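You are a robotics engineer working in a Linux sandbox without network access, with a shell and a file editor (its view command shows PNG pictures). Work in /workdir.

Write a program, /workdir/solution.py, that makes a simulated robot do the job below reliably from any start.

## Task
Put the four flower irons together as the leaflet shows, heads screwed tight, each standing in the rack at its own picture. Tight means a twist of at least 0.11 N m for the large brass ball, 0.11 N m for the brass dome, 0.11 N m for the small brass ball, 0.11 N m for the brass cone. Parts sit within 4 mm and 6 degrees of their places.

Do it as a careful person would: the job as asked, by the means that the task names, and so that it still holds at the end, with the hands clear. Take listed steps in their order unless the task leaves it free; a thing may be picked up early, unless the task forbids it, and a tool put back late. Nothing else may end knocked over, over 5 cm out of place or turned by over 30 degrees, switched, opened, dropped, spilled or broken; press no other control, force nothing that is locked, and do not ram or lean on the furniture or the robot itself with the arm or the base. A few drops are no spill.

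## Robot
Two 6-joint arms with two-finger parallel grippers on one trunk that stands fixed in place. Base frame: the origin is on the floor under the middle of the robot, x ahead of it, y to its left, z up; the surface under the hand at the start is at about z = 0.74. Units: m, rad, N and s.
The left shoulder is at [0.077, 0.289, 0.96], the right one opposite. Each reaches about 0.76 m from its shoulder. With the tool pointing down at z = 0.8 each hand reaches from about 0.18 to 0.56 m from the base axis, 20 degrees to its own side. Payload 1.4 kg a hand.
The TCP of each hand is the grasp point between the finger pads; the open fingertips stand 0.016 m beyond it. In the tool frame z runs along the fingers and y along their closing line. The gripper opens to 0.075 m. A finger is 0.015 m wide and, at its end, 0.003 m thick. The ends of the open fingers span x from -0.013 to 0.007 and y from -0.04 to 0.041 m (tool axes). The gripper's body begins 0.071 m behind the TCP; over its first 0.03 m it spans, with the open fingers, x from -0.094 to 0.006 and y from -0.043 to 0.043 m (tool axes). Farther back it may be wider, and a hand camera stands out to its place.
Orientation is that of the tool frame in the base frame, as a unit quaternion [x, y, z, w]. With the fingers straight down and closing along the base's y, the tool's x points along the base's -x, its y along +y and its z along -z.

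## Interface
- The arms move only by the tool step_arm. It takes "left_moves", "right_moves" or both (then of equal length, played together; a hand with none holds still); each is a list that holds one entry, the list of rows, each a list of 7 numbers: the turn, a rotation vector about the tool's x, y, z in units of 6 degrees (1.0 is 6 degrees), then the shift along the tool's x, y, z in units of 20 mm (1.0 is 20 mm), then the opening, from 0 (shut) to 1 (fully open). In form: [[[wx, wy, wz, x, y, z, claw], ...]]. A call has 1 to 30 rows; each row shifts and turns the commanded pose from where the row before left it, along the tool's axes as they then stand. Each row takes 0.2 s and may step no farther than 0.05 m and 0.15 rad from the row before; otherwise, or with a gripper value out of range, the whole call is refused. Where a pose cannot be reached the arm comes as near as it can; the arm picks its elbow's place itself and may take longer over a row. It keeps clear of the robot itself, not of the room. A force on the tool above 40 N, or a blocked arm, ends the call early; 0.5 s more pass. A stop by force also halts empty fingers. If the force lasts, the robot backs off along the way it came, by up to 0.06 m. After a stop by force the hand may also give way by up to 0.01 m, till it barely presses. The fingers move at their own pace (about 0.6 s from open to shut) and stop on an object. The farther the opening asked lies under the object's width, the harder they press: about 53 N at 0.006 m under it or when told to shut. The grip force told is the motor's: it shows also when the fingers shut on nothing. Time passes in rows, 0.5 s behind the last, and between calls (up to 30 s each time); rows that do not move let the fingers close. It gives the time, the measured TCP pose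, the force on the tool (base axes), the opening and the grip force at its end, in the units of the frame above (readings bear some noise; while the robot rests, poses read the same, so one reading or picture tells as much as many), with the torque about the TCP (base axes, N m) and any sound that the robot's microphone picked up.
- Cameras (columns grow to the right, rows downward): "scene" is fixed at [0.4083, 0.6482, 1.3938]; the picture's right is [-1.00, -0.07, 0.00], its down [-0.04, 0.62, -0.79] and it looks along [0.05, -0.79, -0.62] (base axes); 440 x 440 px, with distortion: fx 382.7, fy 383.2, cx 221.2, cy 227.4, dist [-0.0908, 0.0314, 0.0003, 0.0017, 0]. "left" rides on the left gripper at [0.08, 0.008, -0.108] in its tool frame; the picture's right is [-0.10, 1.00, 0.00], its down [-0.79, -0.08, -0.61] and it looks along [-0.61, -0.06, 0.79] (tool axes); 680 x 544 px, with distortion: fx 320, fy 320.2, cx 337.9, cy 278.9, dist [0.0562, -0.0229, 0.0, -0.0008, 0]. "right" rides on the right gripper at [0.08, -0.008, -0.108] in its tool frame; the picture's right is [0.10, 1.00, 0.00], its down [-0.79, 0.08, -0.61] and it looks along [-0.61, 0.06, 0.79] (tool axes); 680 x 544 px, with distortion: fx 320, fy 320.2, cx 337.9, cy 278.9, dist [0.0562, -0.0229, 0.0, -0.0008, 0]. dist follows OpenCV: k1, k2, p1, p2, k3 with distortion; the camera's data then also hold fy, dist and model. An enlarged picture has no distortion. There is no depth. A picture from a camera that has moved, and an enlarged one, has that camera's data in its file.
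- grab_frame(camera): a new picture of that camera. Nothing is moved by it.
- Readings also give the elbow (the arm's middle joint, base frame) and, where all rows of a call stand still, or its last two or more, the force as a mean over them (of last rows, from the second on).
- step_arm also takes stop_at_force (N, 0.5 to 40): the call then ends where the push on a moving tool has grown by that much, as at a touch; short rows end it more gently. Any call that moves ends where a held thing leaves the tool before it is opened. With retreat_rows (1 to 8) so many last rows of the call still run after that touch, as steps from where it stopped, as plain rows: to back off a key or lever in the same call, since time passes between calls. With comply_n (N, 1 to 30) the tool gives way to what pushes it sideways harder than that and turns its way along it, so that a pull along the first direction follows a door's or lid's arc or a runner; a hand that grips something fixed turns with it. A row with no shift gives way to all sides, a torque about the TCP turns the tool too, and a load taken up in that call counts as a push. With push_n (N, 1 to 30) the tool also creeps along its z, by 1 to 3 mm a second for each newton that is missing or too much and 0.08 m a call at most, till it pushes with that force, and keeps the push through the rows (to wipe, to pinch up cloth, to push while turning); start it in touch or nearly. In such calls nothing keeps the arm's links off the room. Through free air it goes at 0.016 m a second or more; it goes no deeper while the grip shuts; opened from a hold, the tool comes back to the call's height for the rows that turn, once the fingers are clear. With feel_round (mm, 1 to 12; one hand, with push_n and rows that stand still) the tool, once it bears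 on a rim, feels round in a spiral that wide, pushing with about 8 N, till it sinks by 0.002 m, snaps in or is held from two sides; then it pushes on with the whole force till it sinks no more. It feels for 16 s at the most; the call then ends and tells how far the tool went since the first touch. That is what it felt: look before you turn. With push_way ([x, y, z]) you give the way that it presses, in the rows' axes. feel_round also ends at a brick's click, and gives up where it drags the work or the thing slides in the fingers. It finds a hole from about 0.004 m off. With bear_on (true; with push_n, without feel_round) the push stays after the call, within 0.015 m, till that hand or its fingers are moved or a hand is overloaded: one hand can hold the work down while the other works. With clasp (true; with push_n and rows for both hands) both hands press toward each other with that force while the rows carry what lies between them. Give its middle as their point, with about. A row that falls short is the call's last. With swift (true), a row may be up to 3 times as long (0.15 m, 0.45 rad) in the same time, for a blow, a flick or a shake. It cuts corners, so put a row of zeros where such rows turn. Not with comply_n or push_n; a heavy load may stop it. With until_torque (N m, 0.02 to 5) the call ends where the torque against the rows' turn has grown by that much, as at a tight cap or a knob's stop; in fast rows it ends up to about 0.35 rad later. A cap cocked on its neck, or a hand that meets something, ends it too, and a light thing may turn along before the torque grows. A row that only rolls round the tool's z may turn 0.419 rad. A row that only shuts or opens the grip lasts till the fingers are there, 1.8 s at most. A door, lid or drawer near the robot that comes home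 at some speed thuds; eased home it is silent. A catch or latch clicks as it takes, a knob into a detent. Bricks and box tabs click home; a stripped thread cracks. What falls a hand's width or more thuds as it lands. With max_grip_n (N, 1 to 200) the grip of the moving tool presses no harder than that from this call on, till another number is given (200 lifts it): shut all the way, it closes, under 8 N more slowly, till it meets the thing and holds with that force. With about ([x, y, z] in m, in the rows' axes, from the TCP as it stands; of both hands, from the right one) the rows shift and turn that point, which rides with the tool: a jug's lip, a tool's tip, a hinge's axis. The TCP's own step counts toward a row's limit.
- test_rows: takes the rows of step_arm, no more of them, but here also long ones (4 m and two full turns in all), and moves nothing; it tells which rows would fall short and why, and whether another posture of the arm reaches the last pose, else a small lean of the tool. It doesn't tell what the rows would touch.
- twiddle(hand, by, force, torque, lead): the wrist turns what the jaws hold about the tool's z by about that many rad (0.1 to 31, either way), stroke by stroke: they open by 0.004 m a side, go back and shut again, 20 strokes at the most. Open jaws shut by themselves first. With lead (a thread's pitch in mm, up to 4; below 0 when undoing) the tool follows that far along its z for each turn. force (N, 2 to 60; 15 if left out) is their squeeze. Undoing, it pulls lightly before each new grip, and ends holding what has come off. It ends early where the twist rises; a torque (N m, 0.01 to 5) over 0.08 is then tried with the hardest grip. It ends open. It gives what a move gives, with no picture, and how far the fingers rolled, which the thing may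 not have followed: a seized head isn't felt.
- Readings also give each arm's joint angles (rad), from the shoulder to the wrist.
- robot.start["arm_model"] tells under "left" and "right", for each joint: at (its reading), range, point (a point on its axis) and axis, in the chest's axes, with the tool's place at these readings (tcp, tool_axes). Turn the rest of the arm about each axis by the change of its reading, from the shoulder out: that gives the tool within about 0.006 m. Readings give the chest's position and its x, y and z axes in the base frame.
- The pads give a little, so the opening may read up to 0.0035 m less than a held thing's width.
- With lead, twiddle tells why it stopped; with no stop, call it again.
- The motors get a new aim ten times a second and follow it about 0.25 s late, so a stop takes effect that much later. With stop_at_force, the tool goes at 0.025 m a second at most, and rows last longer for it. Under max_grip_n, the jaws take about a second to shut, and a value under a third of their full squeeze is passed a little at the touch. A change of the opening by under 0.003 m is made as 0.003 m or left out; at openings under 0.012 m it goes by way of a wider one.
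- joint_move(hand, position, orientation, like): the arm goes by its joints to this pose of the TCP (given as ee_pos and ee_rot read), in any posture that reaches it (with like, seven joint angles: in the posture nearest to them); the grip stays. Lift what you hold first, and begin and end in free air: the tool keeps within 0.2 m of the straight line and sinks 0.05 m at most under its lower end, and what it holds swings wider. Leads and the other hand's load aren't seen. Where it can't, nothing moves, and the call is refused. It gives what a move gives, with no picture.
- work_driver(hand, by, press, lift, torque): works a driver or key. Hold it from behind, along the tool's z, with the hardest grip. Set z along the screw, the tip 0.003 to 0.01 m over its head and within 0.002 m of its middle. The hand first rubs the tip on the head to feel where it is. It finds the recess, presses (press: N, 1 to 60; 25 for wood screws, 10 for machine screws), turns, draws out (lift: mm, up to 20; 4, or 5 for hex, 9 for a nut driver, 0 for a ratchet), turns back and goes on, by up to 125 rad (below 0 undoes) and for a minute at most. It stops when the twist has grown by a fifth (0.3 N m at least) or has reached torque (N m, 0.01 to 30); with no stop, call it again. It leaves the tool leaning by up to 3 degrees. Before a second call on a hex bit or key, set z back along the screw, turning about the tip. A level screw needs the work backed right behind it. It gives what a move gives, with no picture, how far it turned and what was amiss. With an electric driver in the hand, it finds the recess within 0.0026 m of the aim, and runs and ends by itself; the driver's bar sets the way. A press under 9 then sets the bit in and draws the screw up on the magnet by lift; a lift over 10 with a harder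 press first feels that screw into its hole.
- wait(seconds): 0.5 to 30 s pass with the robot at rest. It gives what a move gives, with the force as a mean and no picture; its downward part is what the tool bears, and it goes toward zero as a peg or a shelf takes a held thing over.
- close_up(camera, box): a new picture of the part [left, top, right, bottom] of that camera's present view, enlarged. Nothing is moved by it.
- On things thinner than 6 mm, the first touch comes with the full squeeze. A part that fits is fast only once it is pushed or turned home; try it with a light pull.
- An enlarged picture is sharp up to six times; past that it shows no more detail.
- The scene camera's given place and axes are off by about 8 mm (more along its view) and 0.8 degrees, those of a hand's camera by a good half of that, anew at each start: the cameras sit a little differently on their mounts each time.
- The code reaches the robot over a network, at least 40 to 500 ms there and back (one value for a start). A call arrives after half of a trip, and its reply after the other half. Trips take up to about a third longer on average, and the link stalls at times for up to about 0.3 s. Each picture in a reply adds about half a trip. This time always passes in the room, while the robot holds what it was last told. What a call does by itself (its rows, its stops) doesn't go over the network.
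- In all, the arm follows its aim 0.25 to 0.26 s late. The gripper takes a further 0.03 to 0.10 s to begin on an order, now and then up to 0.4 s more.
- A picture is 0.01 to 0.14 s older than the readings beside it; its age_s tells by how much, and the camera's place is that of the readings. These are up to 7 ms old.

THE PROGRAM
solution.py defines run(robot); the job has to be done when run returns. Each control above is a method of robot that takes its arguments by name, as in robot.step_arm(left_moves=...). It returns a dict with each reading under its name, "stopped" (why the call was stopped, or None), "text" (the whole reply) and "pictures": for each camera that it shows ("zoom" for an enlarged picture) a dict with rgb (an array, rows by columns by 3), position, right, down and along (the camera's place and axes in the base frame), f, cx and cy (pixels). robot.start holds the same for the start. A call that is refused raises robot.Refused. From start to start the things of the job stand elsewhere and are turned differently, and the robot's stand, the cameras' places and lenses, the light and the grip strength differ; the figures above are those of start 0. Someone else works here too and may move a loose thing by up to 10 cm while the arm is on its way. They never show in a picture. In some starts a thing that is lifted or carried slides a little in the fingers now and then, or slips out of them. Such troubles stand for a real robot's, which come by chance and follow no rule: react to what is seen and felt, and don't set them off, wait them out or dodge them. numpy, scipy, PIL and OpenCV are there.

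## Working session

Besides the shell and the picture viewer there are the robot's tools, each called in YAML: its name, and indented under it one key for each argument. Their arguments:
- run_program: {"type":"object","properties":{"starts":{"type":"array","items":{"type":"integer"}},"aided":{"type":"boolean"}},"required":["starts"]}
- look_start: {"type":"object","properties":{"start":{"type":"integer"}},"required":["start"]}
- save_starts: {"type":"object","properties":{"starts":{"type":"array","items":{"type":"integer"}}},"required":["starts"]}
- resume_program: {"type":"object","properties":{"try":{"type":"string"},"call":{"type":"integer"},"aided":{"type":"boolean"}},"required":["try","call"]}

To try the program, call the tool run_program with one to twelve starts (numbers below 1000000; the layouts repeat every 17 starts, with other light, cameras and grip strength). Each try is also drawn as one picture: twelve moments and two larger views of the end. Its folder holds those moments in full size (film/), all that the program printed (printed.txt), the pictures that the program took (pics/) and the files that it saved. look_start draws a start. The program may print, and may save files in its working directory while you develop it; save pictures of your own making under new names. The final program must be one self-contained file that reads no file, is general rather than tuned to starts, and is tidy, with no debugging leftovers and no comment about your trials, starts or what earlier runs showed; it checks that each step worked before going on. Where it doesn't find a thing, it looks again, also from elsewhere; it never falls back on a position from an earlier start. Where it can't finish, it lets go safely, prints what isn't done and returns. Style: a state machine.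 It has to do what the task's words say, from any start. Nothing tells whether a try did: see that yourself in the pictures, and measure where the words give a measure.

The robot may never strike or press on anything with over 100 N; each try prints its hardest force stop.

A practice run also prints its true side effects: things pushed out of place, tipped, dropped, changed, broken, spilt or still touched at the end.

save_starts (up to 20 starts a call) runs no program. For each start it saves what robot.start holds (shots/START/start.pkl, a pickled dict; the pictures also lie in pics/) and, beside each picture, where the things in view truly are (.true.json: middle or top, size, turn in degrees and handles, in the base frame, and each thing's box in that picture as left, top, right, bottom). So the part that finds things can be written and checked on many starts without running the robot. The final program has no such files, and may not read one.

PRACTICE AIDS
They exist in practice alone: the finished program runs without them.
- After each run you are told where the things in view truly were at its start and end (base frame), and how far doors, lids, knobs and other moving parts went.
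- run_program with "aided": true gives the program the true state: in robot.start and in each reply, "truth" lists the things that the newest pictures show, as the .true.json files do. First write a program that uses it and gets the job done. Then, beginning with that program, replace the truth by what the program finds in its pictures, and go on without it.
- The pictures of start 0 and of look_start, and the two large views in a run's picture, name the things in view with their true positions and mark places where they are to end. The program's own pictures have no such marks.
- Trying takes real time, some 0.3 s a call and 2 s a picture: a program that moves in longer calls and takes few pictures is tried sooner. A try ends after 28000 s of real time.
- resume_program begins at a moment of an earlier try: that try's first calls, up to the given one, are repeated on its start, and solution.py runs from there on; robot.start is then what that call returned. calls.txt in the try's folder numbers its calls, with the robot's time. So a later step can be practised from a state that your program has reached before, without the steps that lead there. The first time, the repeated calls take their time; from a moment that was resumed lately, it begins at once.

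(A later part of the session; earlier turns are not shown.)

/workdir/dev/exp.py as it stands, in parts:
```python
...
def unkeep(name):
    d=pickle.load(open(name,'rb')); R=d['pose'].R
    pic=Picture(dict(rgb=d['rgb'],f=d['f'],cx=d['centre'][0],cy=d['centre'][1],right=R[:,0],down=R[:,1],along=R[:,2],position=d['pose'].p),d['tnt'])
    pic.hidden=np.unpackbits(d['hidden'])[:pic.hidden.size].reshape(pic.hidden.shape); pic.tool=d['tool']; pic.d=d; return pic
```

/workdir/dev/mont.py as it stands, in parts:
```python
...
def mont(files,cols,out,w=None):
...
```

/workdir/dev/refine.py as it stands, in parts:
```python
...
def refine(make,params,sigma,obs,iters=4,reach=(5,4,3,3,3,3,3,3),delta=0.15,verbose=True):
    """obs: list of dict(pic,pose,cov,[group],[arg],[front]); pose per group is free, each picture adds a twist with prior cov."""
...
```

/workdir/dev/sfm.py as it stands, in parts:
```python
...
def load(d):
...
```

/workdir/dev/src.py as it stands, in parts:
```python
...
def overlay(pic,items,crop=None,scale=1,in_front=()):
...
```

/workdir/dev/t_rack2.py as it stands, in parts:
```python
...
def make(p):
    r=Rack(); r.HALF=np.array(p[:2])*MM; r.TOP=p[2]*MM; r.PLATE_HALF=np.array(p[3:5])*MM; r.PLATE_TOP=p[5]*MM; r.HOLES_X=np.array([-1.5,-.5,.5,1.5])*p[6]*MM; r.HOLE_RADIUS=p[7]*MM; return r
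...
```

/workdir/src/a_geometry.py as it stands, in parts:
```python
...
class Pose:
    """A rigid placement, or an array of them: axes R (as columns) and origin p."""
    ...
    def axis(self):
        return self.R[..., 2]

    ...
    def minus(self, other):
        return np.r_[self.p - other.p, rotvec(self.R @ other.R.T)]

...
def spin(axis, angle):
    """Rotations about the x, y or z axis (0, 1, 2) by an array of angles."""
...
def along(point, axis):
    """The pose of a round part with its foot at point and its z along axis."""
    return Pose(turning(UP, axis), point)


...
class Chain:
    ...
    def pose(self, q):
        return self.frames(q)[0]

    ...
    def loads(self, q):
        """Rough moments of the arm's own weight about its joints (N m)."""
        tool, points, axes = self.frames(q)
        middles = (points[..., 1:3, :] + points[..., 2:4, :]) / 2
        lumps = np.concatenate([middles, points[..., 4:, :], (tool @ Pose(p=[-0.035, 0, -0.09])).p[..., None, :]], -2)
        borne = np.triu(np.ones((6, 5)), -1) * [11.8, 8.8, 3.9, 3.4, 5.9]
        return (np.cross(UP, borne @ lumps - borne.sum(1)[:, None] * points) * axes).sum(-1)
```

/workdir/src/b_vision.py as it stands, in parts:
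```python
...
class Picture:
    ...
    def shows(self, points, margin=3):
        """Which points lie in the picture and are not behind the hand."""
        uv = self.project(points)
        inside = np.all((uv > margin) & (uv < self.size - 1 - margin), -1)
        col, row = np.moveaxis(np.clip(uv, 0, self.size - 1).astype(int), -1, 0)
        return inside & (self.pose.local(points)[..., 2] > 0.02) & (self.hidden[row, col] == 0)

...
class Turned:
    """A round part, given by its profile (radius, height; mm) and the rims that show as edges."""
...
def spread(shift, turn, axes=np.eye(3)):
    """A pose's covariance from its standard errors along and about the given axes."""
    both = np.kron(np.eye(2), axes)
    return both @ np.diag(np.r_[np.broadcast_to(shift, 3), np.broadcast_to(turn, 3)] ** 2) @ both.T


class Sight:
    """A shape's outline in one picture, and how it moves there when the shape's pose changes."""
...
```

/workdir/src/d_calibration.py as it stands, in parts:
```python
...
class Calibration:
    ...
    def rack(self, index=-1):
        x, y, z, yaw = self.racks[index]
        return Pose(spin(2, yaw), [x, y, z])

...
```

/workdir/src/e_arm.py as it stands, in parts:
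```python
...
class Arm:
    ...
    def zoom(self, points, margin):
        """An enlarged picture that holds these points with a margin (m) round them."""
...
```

run_program:
  starts: [5,2]
  aided: true

```text
start 5: the program ran to its end; ended at 256 s after 164 calls; force stops 0; side effects: none; picture: runs/009_start5/film.png
truly, at the start (base frame, m): iron rack middle [0.546, 0.019, 0.764], turned -96.0 degrees; iron handle middle [0.379, 0.261, 0.757], turned -90.0 degrees; heat guard middle [0.322, -0.009, 0.757], turned -101.0 degrees; iron handle middle [0.379, 0.206, 0.757], turned -90.0 degrees; heat guard middle [0.306, -0.152, 0.757], turned -71.0 degrees; iron handle middle [0.379, 0.154, 0.757], turned -90.0 degrees; heat guard middle [0.328, -0.265, 0.757], turned 95.0 degrees; iron handle middle [0.379, 0.099, 0.757], turned -90.0 degrees; heat guard middle [0.264, -0.038, 0.757], turned 162.0 degrees; large brass ball middle [0.393, 0.008, 0.754], turned -175.0 degrees; brass dome middle [0.299, -0.096, 0.755], turned 32.0 degrees; small brass ball middle [0.41, -0.18, 0.757], turned -146.0 degrees; brass cone middle [0.586, -0.216, 0.749], turned 179.0 degrees; handle rest middle [0.358, 0.18, 0.745], turned -90.0 degrees; peg board middle [0.409, -0.163, 0.748], turned -94.0 degrees; stem sleeve middle [0.314, 0.4, 0.759], turned -90.0 degrees
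truly, at the end (base frame, m): iron rack middle [0.546, 0.019, 0.764], turned -96.0 degrees; iron handle middle [0.379, 0.261, 0.757], turned -90.0 degrees; heat guard middle [0.322, -0.009, 0.757], turned -101.0 degrees; iron handle middle [0.379, 0.206, 0.757], turned -90.0 degrees; heat guard middle [0.306, -0.152, 0.757], turned -71.0 degrees; iron handle middle [0.379, 0.154, 0.757], turned -90.0 degrees; heat guard middle [0.328, -0.265, 0.757], turned 95.0 degrees; iron handle middle [0.379, 0.099, 0.757], turned -90.0 degrees; heat guard middle [0.264, -0.038, 0.757], turned 162.0 degrees; large brass ball middle [0.393, 0.008, 0.754], turned -175.0 degrees; brass dome middle [0.299, -0.096, 0.755], turned 32.0 degrees; small brass ball middle [0.41, -0.18, 0.757], turned -146.0 degrees; brass cone middle [0.586, -0.216, 0.749], turned 179.0 degrees; stem sleeve middle [0.314, 0.4, 0.759], turned -90.0 degrees; leaf sprig middle [0.393, 0.455, 0.746], turned -90.0 degrees; small parts board middle [0.314, 0.525, 0.747], turned -90.0 degrees

start 2: the program ran to its end; ended at 279 s after 162 calls; force stops 0; side effects: none; picture: runs/009_start2/film.png
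truly, at the start (base frame, m): iron rack middle [0.6, -0.061, 0.764], turned -99.0 degrees; iron handle middle [0.449, 0.218, 0.757], turned -96.0 degrees; heat guard middle [0.328, -0.191, 0.757], turned -119.0 degrees; iron handle middle [0.443, 0.164, 0.757], turned -96.0 degrees; heat guard middle [0.321, 0.048, 0.757], turned -167.0 degrees; iron handle middle [0.438, 0.112, 0.757], turned -96.0 degrees; heat guard middle [0.378, -0.043, 0.757], turned 42.0 degrees; iron handle middle [0.433, 0.057, 0.757], turned -96.0 degrees; heat guard middle [0.564, -0.283, 0.757], turned -65.0 degrees; large brass ball middle [0.383, -0.11, 0.754], turned 135.0 degrees; brass dome middle [0.529, -0.44, 0.755], turned -28.0 degrees; small brass ball middle [0.37, -0.217, 0.749], turned -160.0 degrees; brass cone middle [0.455, -0.004, 0.749], turned -17.0 degrees; handle rest middle [0.42, 0.14, 0.745], turned -96.0 degrees; peg board middle [0.468, -0.21, 0.748], turned -90.0 degrees; stem sleeve middle [0.364, 0.35, 0.759], turned -90.0 degrees
truly, at the end (base frame, m): iron rack middle [0.6, -0.061, 0.764], turned -99.0 degrees; iron handle middle [0.449, 0.218, 0.757], turned -96.0 degrees; heat guard middle [0.328, -0.191, 0.757], turned -119.0 degrees; iron handle middle [0.443, 0.164, 0.757], turned -96.0 degrees; heat guard middle [0.321, 0.048, 0.757], turned -167.0 degrees; iron handle middle [0.438, 0.112, 0.757], turned -96.0 degrees; heat guard middle [0.378, -0.043, 0.757], turned 42.0 degrees; iron handle middle [0.433, 0.057, 0.757], turned -96.0 degrees; heat guard middle [0.564, -0.283, 0.757], turned -65.0 degrees; large brass ball middle [0.383, -0.11, 0.754], turned 135.0 degrees; brass dome middle [0.529, -0.44, 0.755], turned -28.0 degrees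; small brass ball middle [0.37, -0.217, 0.749], turned -160.0 degrees; brass cone middle [0.455, -0.004, 0.749], turned -17.0 degrees; stem sleeve middle [0.364, 0.35, 0.759], turned -90.0 degrees; flower heart middle [0.364, 0.4, 0.756], turned -90.0 degrees; calyx middle [0.364, 0.45, 0.754], turned -90.0 degrees
```

```bash
cd /workdir && cat runs/009_start5/log.txt; tail -4 runs/009_start2/log.txt; ls runs/009_start5 | wc -l; cat > /tmp/m.py <<'EOF'
import sys; sys.path.insert(0,'/workdir/dev')
from exp import *
fs=sorted(glob.glob('runs/009_start5/part_*.pk'))
mont([np.ascontiguousarray(pickle.load(open(f,'rb'))['rgb'][...,::-1]) for f in fs],7,'m1.png',230)
EOF
python3 /tmp/m.py
```

```text
left fingers 0.9337349397590361 [ 5.6 -2.4 -3.8 -0.1  0.6 -0.3]
right fingers 0.9261363636363636 [-0.4 -2.2  1.3  0.4  0.8  0.3]
right 1 sup 0.97 seen 0.93 [-12.1  -9.7 -15.5  -0.2   3.9  -2. ] sd [20. 20. 20.  3.  3.  3.]
right 2 sup 0.97 seen 0.93 [0.8 0.1 0.5 0.6 0.1 0. ] sd [20. 20. 20.  3.  3.  3.]
right 3 sup 0.83 seen 1.00 [-0.8  2.8  1.8  0.5  0.   0.1] sd [4.3 4.3 3.4 0.8 0.9 0.2]
right 4 sup 0.97 seen 0.99 [-1.  -0.3 -1.   0.1  0.3 -0. ] sd [1.4 1.6 1.5 0.3 0.5 0.2]
right 5 sup 0.95 seen 0.99 [0.5 0.2 0.1 0.  0.1 0. ] sd [1.2 1.3 1.5 0.3 0.4 0.2]
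right 6 sup 0.98 seen 1.00 [-0.8  0.5 -0.1  0.   0.1  0. ] sd [1.2 1.2 1.2 0.2 0.3 0.2]
right 7 sup 0.98 seen 1.00 [ 0.1 -0.7 -0.3  0.1 -0.   0. ] sd [0.9 1.  1.1 0.2 0.3 0.2]
right 8 sup 0.94 seen 0.77 [ 0.4 -0.3 -0.3  0.   0.1 -0.1] sd [1.  1.1 1.2 0.2 0.3 0.2]
right 9 sup 0.97 seen 0.86 [ 0.4 -0.3  0.5 -0.  -0.   0. ] sd [0.9 0.8 1.  0.2 0.2 0.2]
left 1 sup 0.99 seen 1.00 [-20.1  -7.3  -4.   -3.7   0.6   2.7] sd [20. 20. 20.  3.  3.  3.]
left 2 sup 0.95 seen 0.89 [ 1.7  4.2 -2.   0.5 -0.6 -0.5] sd [20. 20. 20.  3.  3.  3.]
left 3 sup 0.98 seen 0.96 [-0.5  0.1  0.6 -0.   0.1  0.1] sd [1.5 1.5 1.7 0.3 0.4 0.2]
left 4 sup 0.96 seen 0.88 [ 1.4  0.2  1.2 -0.4 -0.2 -0.1] sd [1.5 1.8 1.9 0.4 0.4 0.3]
left 5 sup 0.96 seen 0.96 [ 0.2  0.5 -0.4 -0.   0.1  0.1] sd [1.2 1.4 0.9 0.2 0.3 0.2]
left 6 sup 0.97 seen 0.99 [0.9 1.8 0.3 0.1 0.  0.1] sd [0.9 0.9 0.9 0.2 0.3 0.2]
left 7 sup 0.97 seen 0.82 [-1.2 -1.3  0.2  0.  -0.  -0.2] sd [1.  0.9 1.1 0.2 0.3 0.2]
left 8 sup 0.97 seen 0.90 [ 0.6  2.2 -1.2  0.1 -0.1 -0. ] sd [1.4 1.  1.1 0.2 0.3 0.2]
left 9 sup 0.99 seen 1.00 [ 0.8  1.1  0.5 -0.  -0.   0.1] sd [0.8 0.8 0.9 0.2 0.2 0.2]
rack [array([ 0.5433,  0.0301,  0.74  , -1.6583])] truth [0.546, 0.019, 0.764] -96.0
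left [ 0.7 -0.3  0.3  1.4 -0.6  1.2  1.   0.2  1.   1.   1.4 -0.1 -0.  -0.3 -0.1 -0.8  0.7  0.6 -0.5 -0.4  0.8 -1.2]
right [ 1.1 -0.1 -0.3 -1.2  1.1 -0.7  0.7  0.   1.   0.7  1.1  0.2  0.1 -0.7 -0.4 -0.6 -0.5 -0.6  0.5 -0.  -0.3 -0.3]
saved state.pkl at call 39
right [ 0.7  0.  -0.1 -0.3  0.5  0.8  0.4  0.1  0.9  0.7  1.1  0.1  0.8 -0.6 -0.1 -0.8  0.2 -0.6 -0.6  0.  -0.1 -0.3]
saved state.pkl at call 39
UNREACHABLE right [0.4222 0.0012 0.9136] [-0.107]
UNREACHABLE left [0.4769 0.0705 0.9163] [-0.0764]
66
```

View /workdir/m1.png

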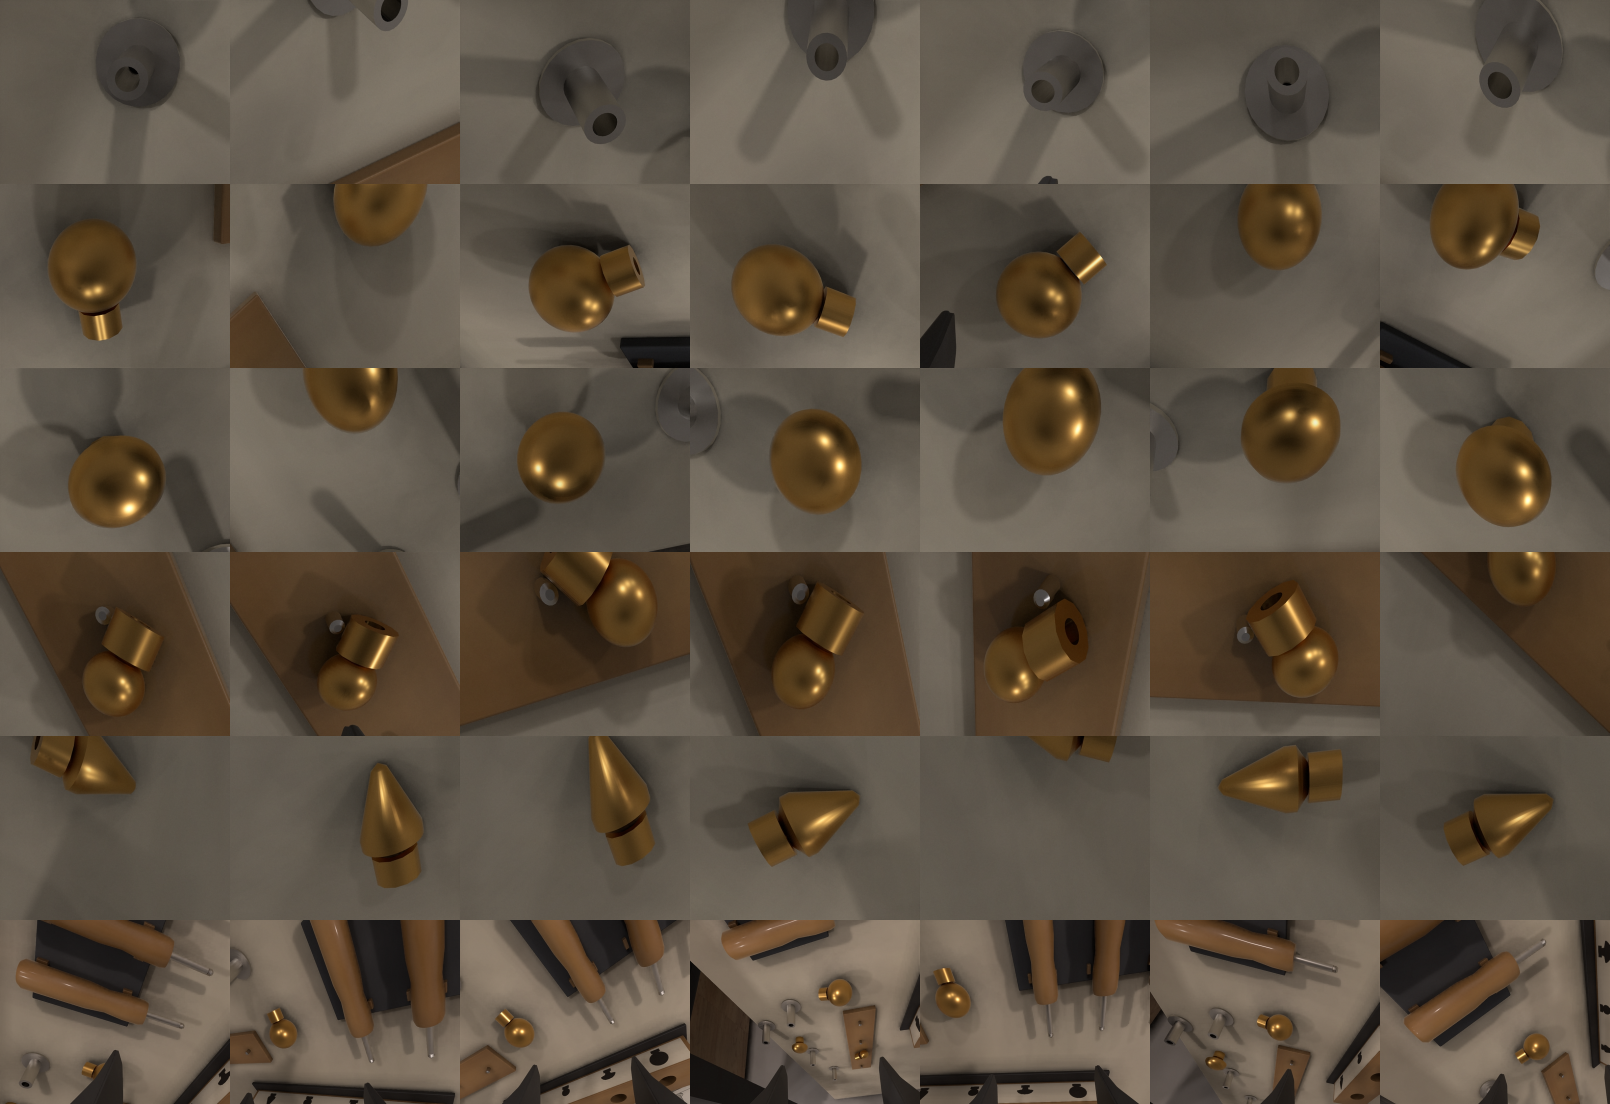

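```bash
cd /workdir && cat > dev/t_prof.py <<'EOF'
import sys; sys.path.insert(0,'/workdir/dev')
from exp import *
from refine import refine
def ball(p):
    r,h,R,c,b=p; a=np.degrees(np.arccos(np.clip((c-h)/R,-1,0.999)))
    return Turned([(0,0),(r,0),(r,h)]+arc(c,R,R,a,180),[(r,0),(r,h)],'brass',(b,0))
def cone(p):
    r,h,b,n,h1,R,h2,t,L=p
    return Turned([(0,0),(r,0),(r,h),(n,h+.01),(n,h1),(R,h2),(t,L-1.5),(t/2,L-.3),(0,L)],[(r,0),(r,h),(R,h2)],'brass',(b,0))
def dome(p):
    r,h,n,R,c,H,lo=p
    return Turned([(0,0),(r,0),(r,h),(n,h+.01)]+arc(c,R,lo,np.degrees(np.arcsin(n/R)),86)+arc(c,R,H,90,180),[(r,0),(r,h)],'brass',(2.7,0))
def guard(p):
    R,t,r,L,b=p
    return Turned([(0,0),(R,0),(R,t),(r,t+.01),(r,L),(0,L+.01)],[(R,0),(R,t),(r,L)],'grey',(b,L))
def handle(p):
    r0,s0,r1,r2,s2,r3,s3,r4,s4,r5,s5,rs,s6,rt,L,rm=p
    T=Turned([(0,0),(r0,0),(r1,s0),(r2,s2),(r3,s3),(r4,s4),(rm,s5-4),(r5,s5),(rs,s5+.01),(rs,s6),(rt,L),(0,L+.01)],[(r0,0),(r5,s5),(rt,L)],'wood')
    T.material_at=lambda s:np.where(s<s5*MM+1e-4,'wood','grey'); return T
M={'large brass ball':(ball,[7.5,11,16,26.5,2.7],2),'small brass ball':(ball,[7.5,11,9.5,20.5,2.7],2),'brass cone':(cone,[7.5,11,2.7,5,13,10.5,18,2,43],2),
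 'brass dome':(dome,[7.5,11,5,15,20,10,6],3),'heat guard':(guard,[14,2,5.5,34,3.3],2),'iron handle':(handle,[9,3,11.3,11.3,50,9.5,74,11,86,8,98,2.5,137,1.2,139,10.3],2)}
name=sys.argv[1]; make,p,sg=M[name]
if len(sys.argv)>2: p=json.loads(sys.argv[2])
obs=[]
for d in ('runs/009_start5','runs/009_start2'):
    e=pickle.load(open(d+'/state.pkl','rb')); t=[t for t in e['T0'] if t['name']=='iron rack'][0]
    G=e['cal'].rack()@Pose(spin(2,t['yaw']*DEG),t['centre'][:2]+[0.74]).inv()
    pics=[unkeep(f) for f in sorted(glob.glob(d+'/part_*.pk')) if pickle.load(open(f,'rb'))['thing']['name']==name]
    t=pics[0].d['thing']; X=G.at(t['centre']); sh=make(p); best=None
    good=[q for q in pics if q.shows(X[None],60 if name!='iron handle' else 5)[0]][:3]
    for az in ([0] if t['tilt']==0 else [t['yaw']+90] if name=='iron handle' else range(0,360,30)):
        ax=spin(2,az*DEG)@spin(1,t['tilt']*DEG)@UP
        F=fit(sh,along(X-ax*sh.length/2,ax),spread([3*MM,3*MM,1.5*MM],np.array([1,1,15 if t['tilt'] and name!='iron handle' else 1])*DEG),good,tries=600)
        if best is None or F.support>best.support: best=F
    print(d,best.support,best.pose.at(sh.middle)-X,np.degrees(np.arccos(best.pose.axis[2])),t['tilt'])
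    for q in pics:
        F=fit(sh,best.pose,spread(1*MM,0.3*DEG),[q],tries=300); q._fields={}
        if F.seen>0.4: obs.append(dict(pic=q,pose=best.pose,group=d,cov=spread(0.7*MM,0.15*DEG),tw=(F.pose@Pose(p=sh.middle)).minus(best.pose@Pose(p=sh.middle))))
p,G=refine(make,p,sg,obs,7,reach=(14,10,7,5,4,3,3))
print(name,p.round(2).tolist(),[(g.p.round(4),np.degrees(np.arccos(g.axis[2])).round(1)) for g in G.values()],np.std([o['tw'][:3] for o in obs],0)*1e3)
obs.sort(key=lambda o:-len(Sight(o['pic'],o['shape'],o['now'],o['now'].p,()).uv))
mont([overlay(o['pic'],[(o['shape'],o['now'])],crop=20,scale=1) for o in obs[:8:2]],4,'/tmp/%s.png'%name.replace(' ','_'),400)
EOF
export OMP_NUM_THREADS=1; (for n in "large brass ball" "small brass ball" "brass cone"; do python3 dev/t_prof.py "$n" | grep -v '^[0-5] '; done > /tmp/a 2>&1 &  for n in "brass dome" "heat guard" "iron handle"; do python3 dev/t_prof.py "$n"| grep -v '^[0-5] '; done > /tmp/b 2>&1; wait); cat /tmp/a /tmp/b; python3 -c "
import cv2,numpy as np
cv2.imwrite('m1.png',np.vstack([cv2.imread('/tmp/%s.png'%n) for n in ('large_brass_ball','small_brass_ball','brass_cone','brass_dome','heat_guard','iron_handle')]))"
```

```text
runs/009_start5 0.3005158107198923 [-0.0016  0.0062  0.0016] 73.2692164608833 73
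runs/009_start2 0.2842582106455266 [-0.004   0.0031  0.0001] 71.80731796676291 72
6 sup 0.34 [7.49, 10.92, 15.93, 26.33, 1.59]
sd [0.01, 0.01, 0.02, 0.03, 0.27]
large brass ball [7.49, 10.92, 15.93, 26.33, 1.59] [(array([ 0.3834, -0.1207,  0.7493]), np.float64(72.1)), (array([0.404 , 0.0073, 0.7498]), np.float64(73.7))] [0.641  0.7512 0.6789]
runs/009_start5 0.46337402885682577 [ 0.0021  0.0001 -0.0006] 85.33766190239668 86
runs/009_start2 0.3435858964741186 [-0.0035 -0.0042  0.0003] 84.14693353825561 85
6 sup 0.50 [7.59, 10.91, 9.26, 19.79, 3.24]
sd [0.02, 0.02, 0.02, 0.04, 0.03]
small brass ball [7.59, 10.91, 9.26, 19.79, 3.24] [(array([ 0.3675, -0.2036,  0.7483]), np.float64(83.6)), (array([ 0.3999, -0.1798,  0.758 ]), np.float64(86.3))] [0.607  0.793  0.8492]
runs/009_start5 0.3466063348416289 [ 0.0046 -0.0002 -0.0008] 109.01890471182189 110
runs/009_start2 0.4119621605126639 [-0.0016  0.001  -0.0011] 112.17968449706231 110
6 sup 0.47 [7.55, 10.4, 3.2, 5.32, 12.51, 10.51, 17.33, 2.45, 42.48]
sd [0.02, 0.03, 0.03, 0.05, 0.06, 0.02, 0.04, 0.02, 0.1]
brass cone [7.55, 10.4, 3.2, 5.32, 12.51, 10.51, 17.33, 2.45, 42.48] [(array([0.4268, 0.0057, 0.7584]), np.float64(113.9)), (array([ 0.6115, -0.2042,  0.7545]), np.float64(109.8))] [1.2083 0.8419 1.6099]
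runs/009_start5 0.3924914675767918 [ 0.001  -0.0014 -0.0013] 0.6421581643312387 0
runs/009_start2 0.30525122780506236 [ 0.0034 -0.0038 -0.0031] 1.272339709179108 0
6 sup 0.61 [7.66, 11.0, 7.37, 15.1, 18.6, 9.51, 4.34]
sd [0.03, 3.0, 0.35, 0.03, 0.05, 0.08, 0.09]
brass dome [7.66, 11.0, 7.37, 15.1, 18.6, 9.51, 4.34] [(array([ 0.5289, -0.4377,  0.7388]), np.float64(0.6)), (array([ 0.2996, -0.0892,  0.7376]), np.float64(0.6))] [0.5538 0.8407 1.0861]
runs/009_start5 0.5630393096836049 [ 0.0023 -0.0001 -0.0005] 0.798023508613712 0
runs/009_start2 0.5738464638323593 [ 0.     -0.0014  0.0005] 1.188509524112313 0
6 sup 0.95 [14.23, 1.89, 6.11, 34.31, 3.6]
sd [0.01, 0.03, 0.01, 0.04, 0.01]
heat guard [14.23, 1.89, 6.11, 34.31, 3.6] [(array([ 0.3721, -0.0395,  0.737 ]), np.float64(0.3)), (array([ 0.3086, -0.1454,  0.737 ]), np.float64(0.3))] [1.0846 0.9383 0.4943]
runs/009_start5 0.7371375116931712 [ 0.0007 -0.0008  0.0004] 90.27912558769624 90
runs/009_start2 0.6568709767702211 [-0.002  -0.0033 -0.0006] 90.1954586354758 90
6 sup 0.88 [8.78, 3.11, 11.37, 11.42, 49.91, 9.82, 66.15, 11.41, 82.69, 10.15, 99.94, 2.53, 136.91, 1.01, 138.9, 11.21]
sd [0.08, 0.11, 0.03, 0.03, 0.35, 0.03, 0.25, 0.04, 0.45, 0.05, 0.2, 0.02, 0.28, 0.05, 0.27, 0.04]
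iron handle [8.78, 3.11, 11.37, 11.42, 49.91, 9.82, 66.15, 11.41, 82.69, 10.15, 99.94, 2.53, 136.91, 1.01, 138.9, 11.21] [(array([0.355 , 0.0656, 0.7577]), np.float64(90.1)), (array([0.306 , 0.1057, 0.7577]), np.float64(90.0))] [0.6509 0.4554 0.6026]
```

View /workdir/m1.png

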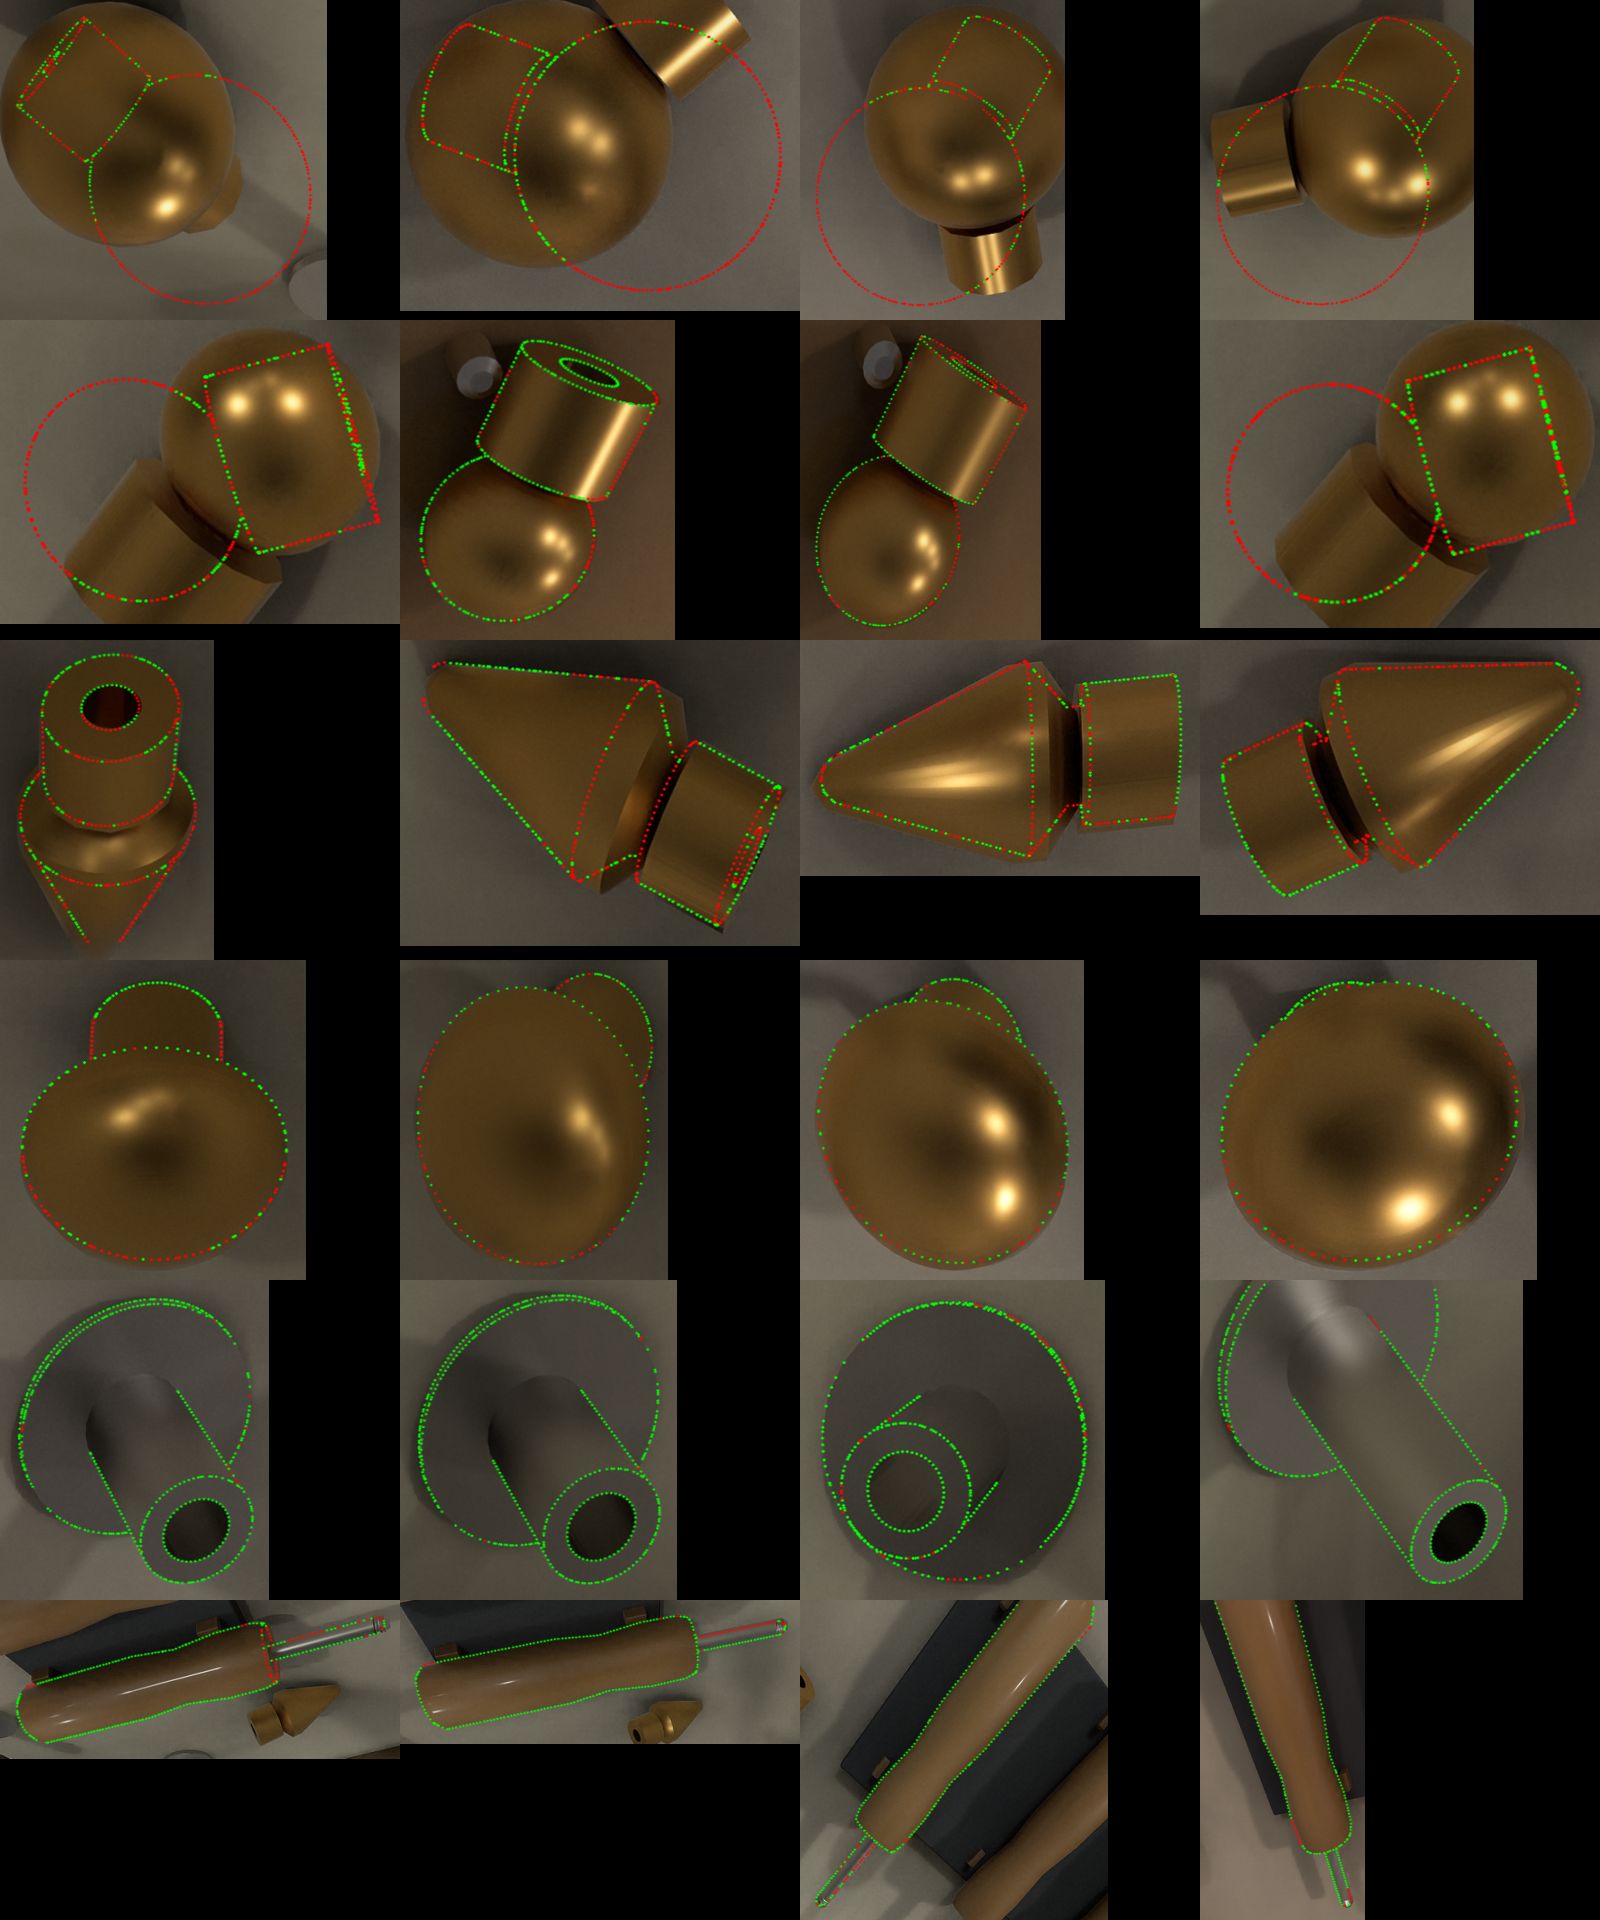

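```bash
cd /workdir && cat > /tmp/n.py <<'EOF'
import sys; sys.path.insert(0,'/workdir/dev')
from exp import *
np.set_printoptions(precision=2)
fs=[f'shots/{s}/pics/000_{h}.png' for s,h in ((0,'left'),(0,'right'),(2,'left'),(5,'right'),(7,'right'),(9,'left'),(10,'left'),(13,'right'))]+['runs/005_start0/pics/009_zoom.png','runs/005_start0/pics/038_zoom.png']+sorted(glob.glob('runs/009_start5/pics/*zoom.png'))[20:22]
for f in fs:
    im=cv2.imread(f).astype(np.float32); g=cv2.GaussianBlur(im,(0,0),0.8); m=g.mean(2)
    d=(g[:,2:]-g[:,:-2]); dd=d[:,2:]-d[:,:-2]; m=m[:,2:-2]
    out=[];oc=[]
    for lo,hi in ((10,30),(30,50),(50,75),(75,100),(100,130),(130,170),(170,230)):
        k=(m>lo)&(m<=hi); out.append(np.median(np.abs(dd.mean(2)[k]))*1.48 if k.sum()>1500 else np.nan); oc.append(np.median(np.abs((dd[...,0]-dd[...,2])[k]))*1.48 if k.sum()>1500 else np.nan)
    print(f[-22:],np.array(out),np.array(oc))
EOF
python3 /tmp/n.py
```

```text
ts/0/pics/000_left.png [2.35 1.42 1.72 2.19 2.07 1.41 1.45] [1.03 0.87 0.94 1.16 1.   0.84 0.87]
s/0/pics/000_right.png [4.26 2.9  3.15 3.83 3.32 2.69 3.15] [2.02 1.7  1.81 2.07 1.87 1.7  1.83]
ts/2/pics/000_left.png [2.06 1.72 2.21 2.26 1.92 1.53 2.86] [1.03 1.01 1.14 1.12 1.01 0.96 1.14]
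s/5/pics/000_right.png [1.57 1.48 2.14 1.65 1.3  1.32  nan] [0.92 0.91 1.14 0.92 0.85 0.87  nan]
s/7/pics/000_right.png [1.29 0.99 1.79 1.07 1.01 0.92 1.8 ] [0.63 0.63 0.77 0.68 0.67 0.64 0.83]
ts/9/pics/000_left.png [2.28 1.16 1.45 1.76 1.15 1.13 1.88] [1.07 0.73 0.87 1.14 0.73 0.71 0.93]
s/10/pics/000_left.png [2.96 1.86 1.98 2.6  2.26 1.8  1.78] [1.05 1.07 1.1  1.23 1.14 1.03 1.03]
/13/pics/000_right.png [1.22 1.31 1.67 1.14 1.   1.52  nan] [0.73 0.78 0.85 0.71 0.68 0.71  nan]
art0/pics/009_zoom.png [ nan 2.75 2.6  2.57 2.52 2.48  nan] [ nan 1.8  1.71 1.68 1.65 1.65  nan]
art0/pics/038_zoom.png [1.47 1.21 1.22 1.33 1.21 1.32  nan] [1.12 0.87 0.89 0.98 0.87 0.89  nan]
art5/pics/116_zoom.png [ nan 1.23 1.16 1.15 1.14  nan  nan] [ nan 0.88 0.84 0.82 0.83  nan  nan]
art5/pics/118_zoom.png [1.26 1.39 1.26 1.18 1.14  nan  nan] [0.87 0.92 0.89 0.83 0.82  nan  nan]
```

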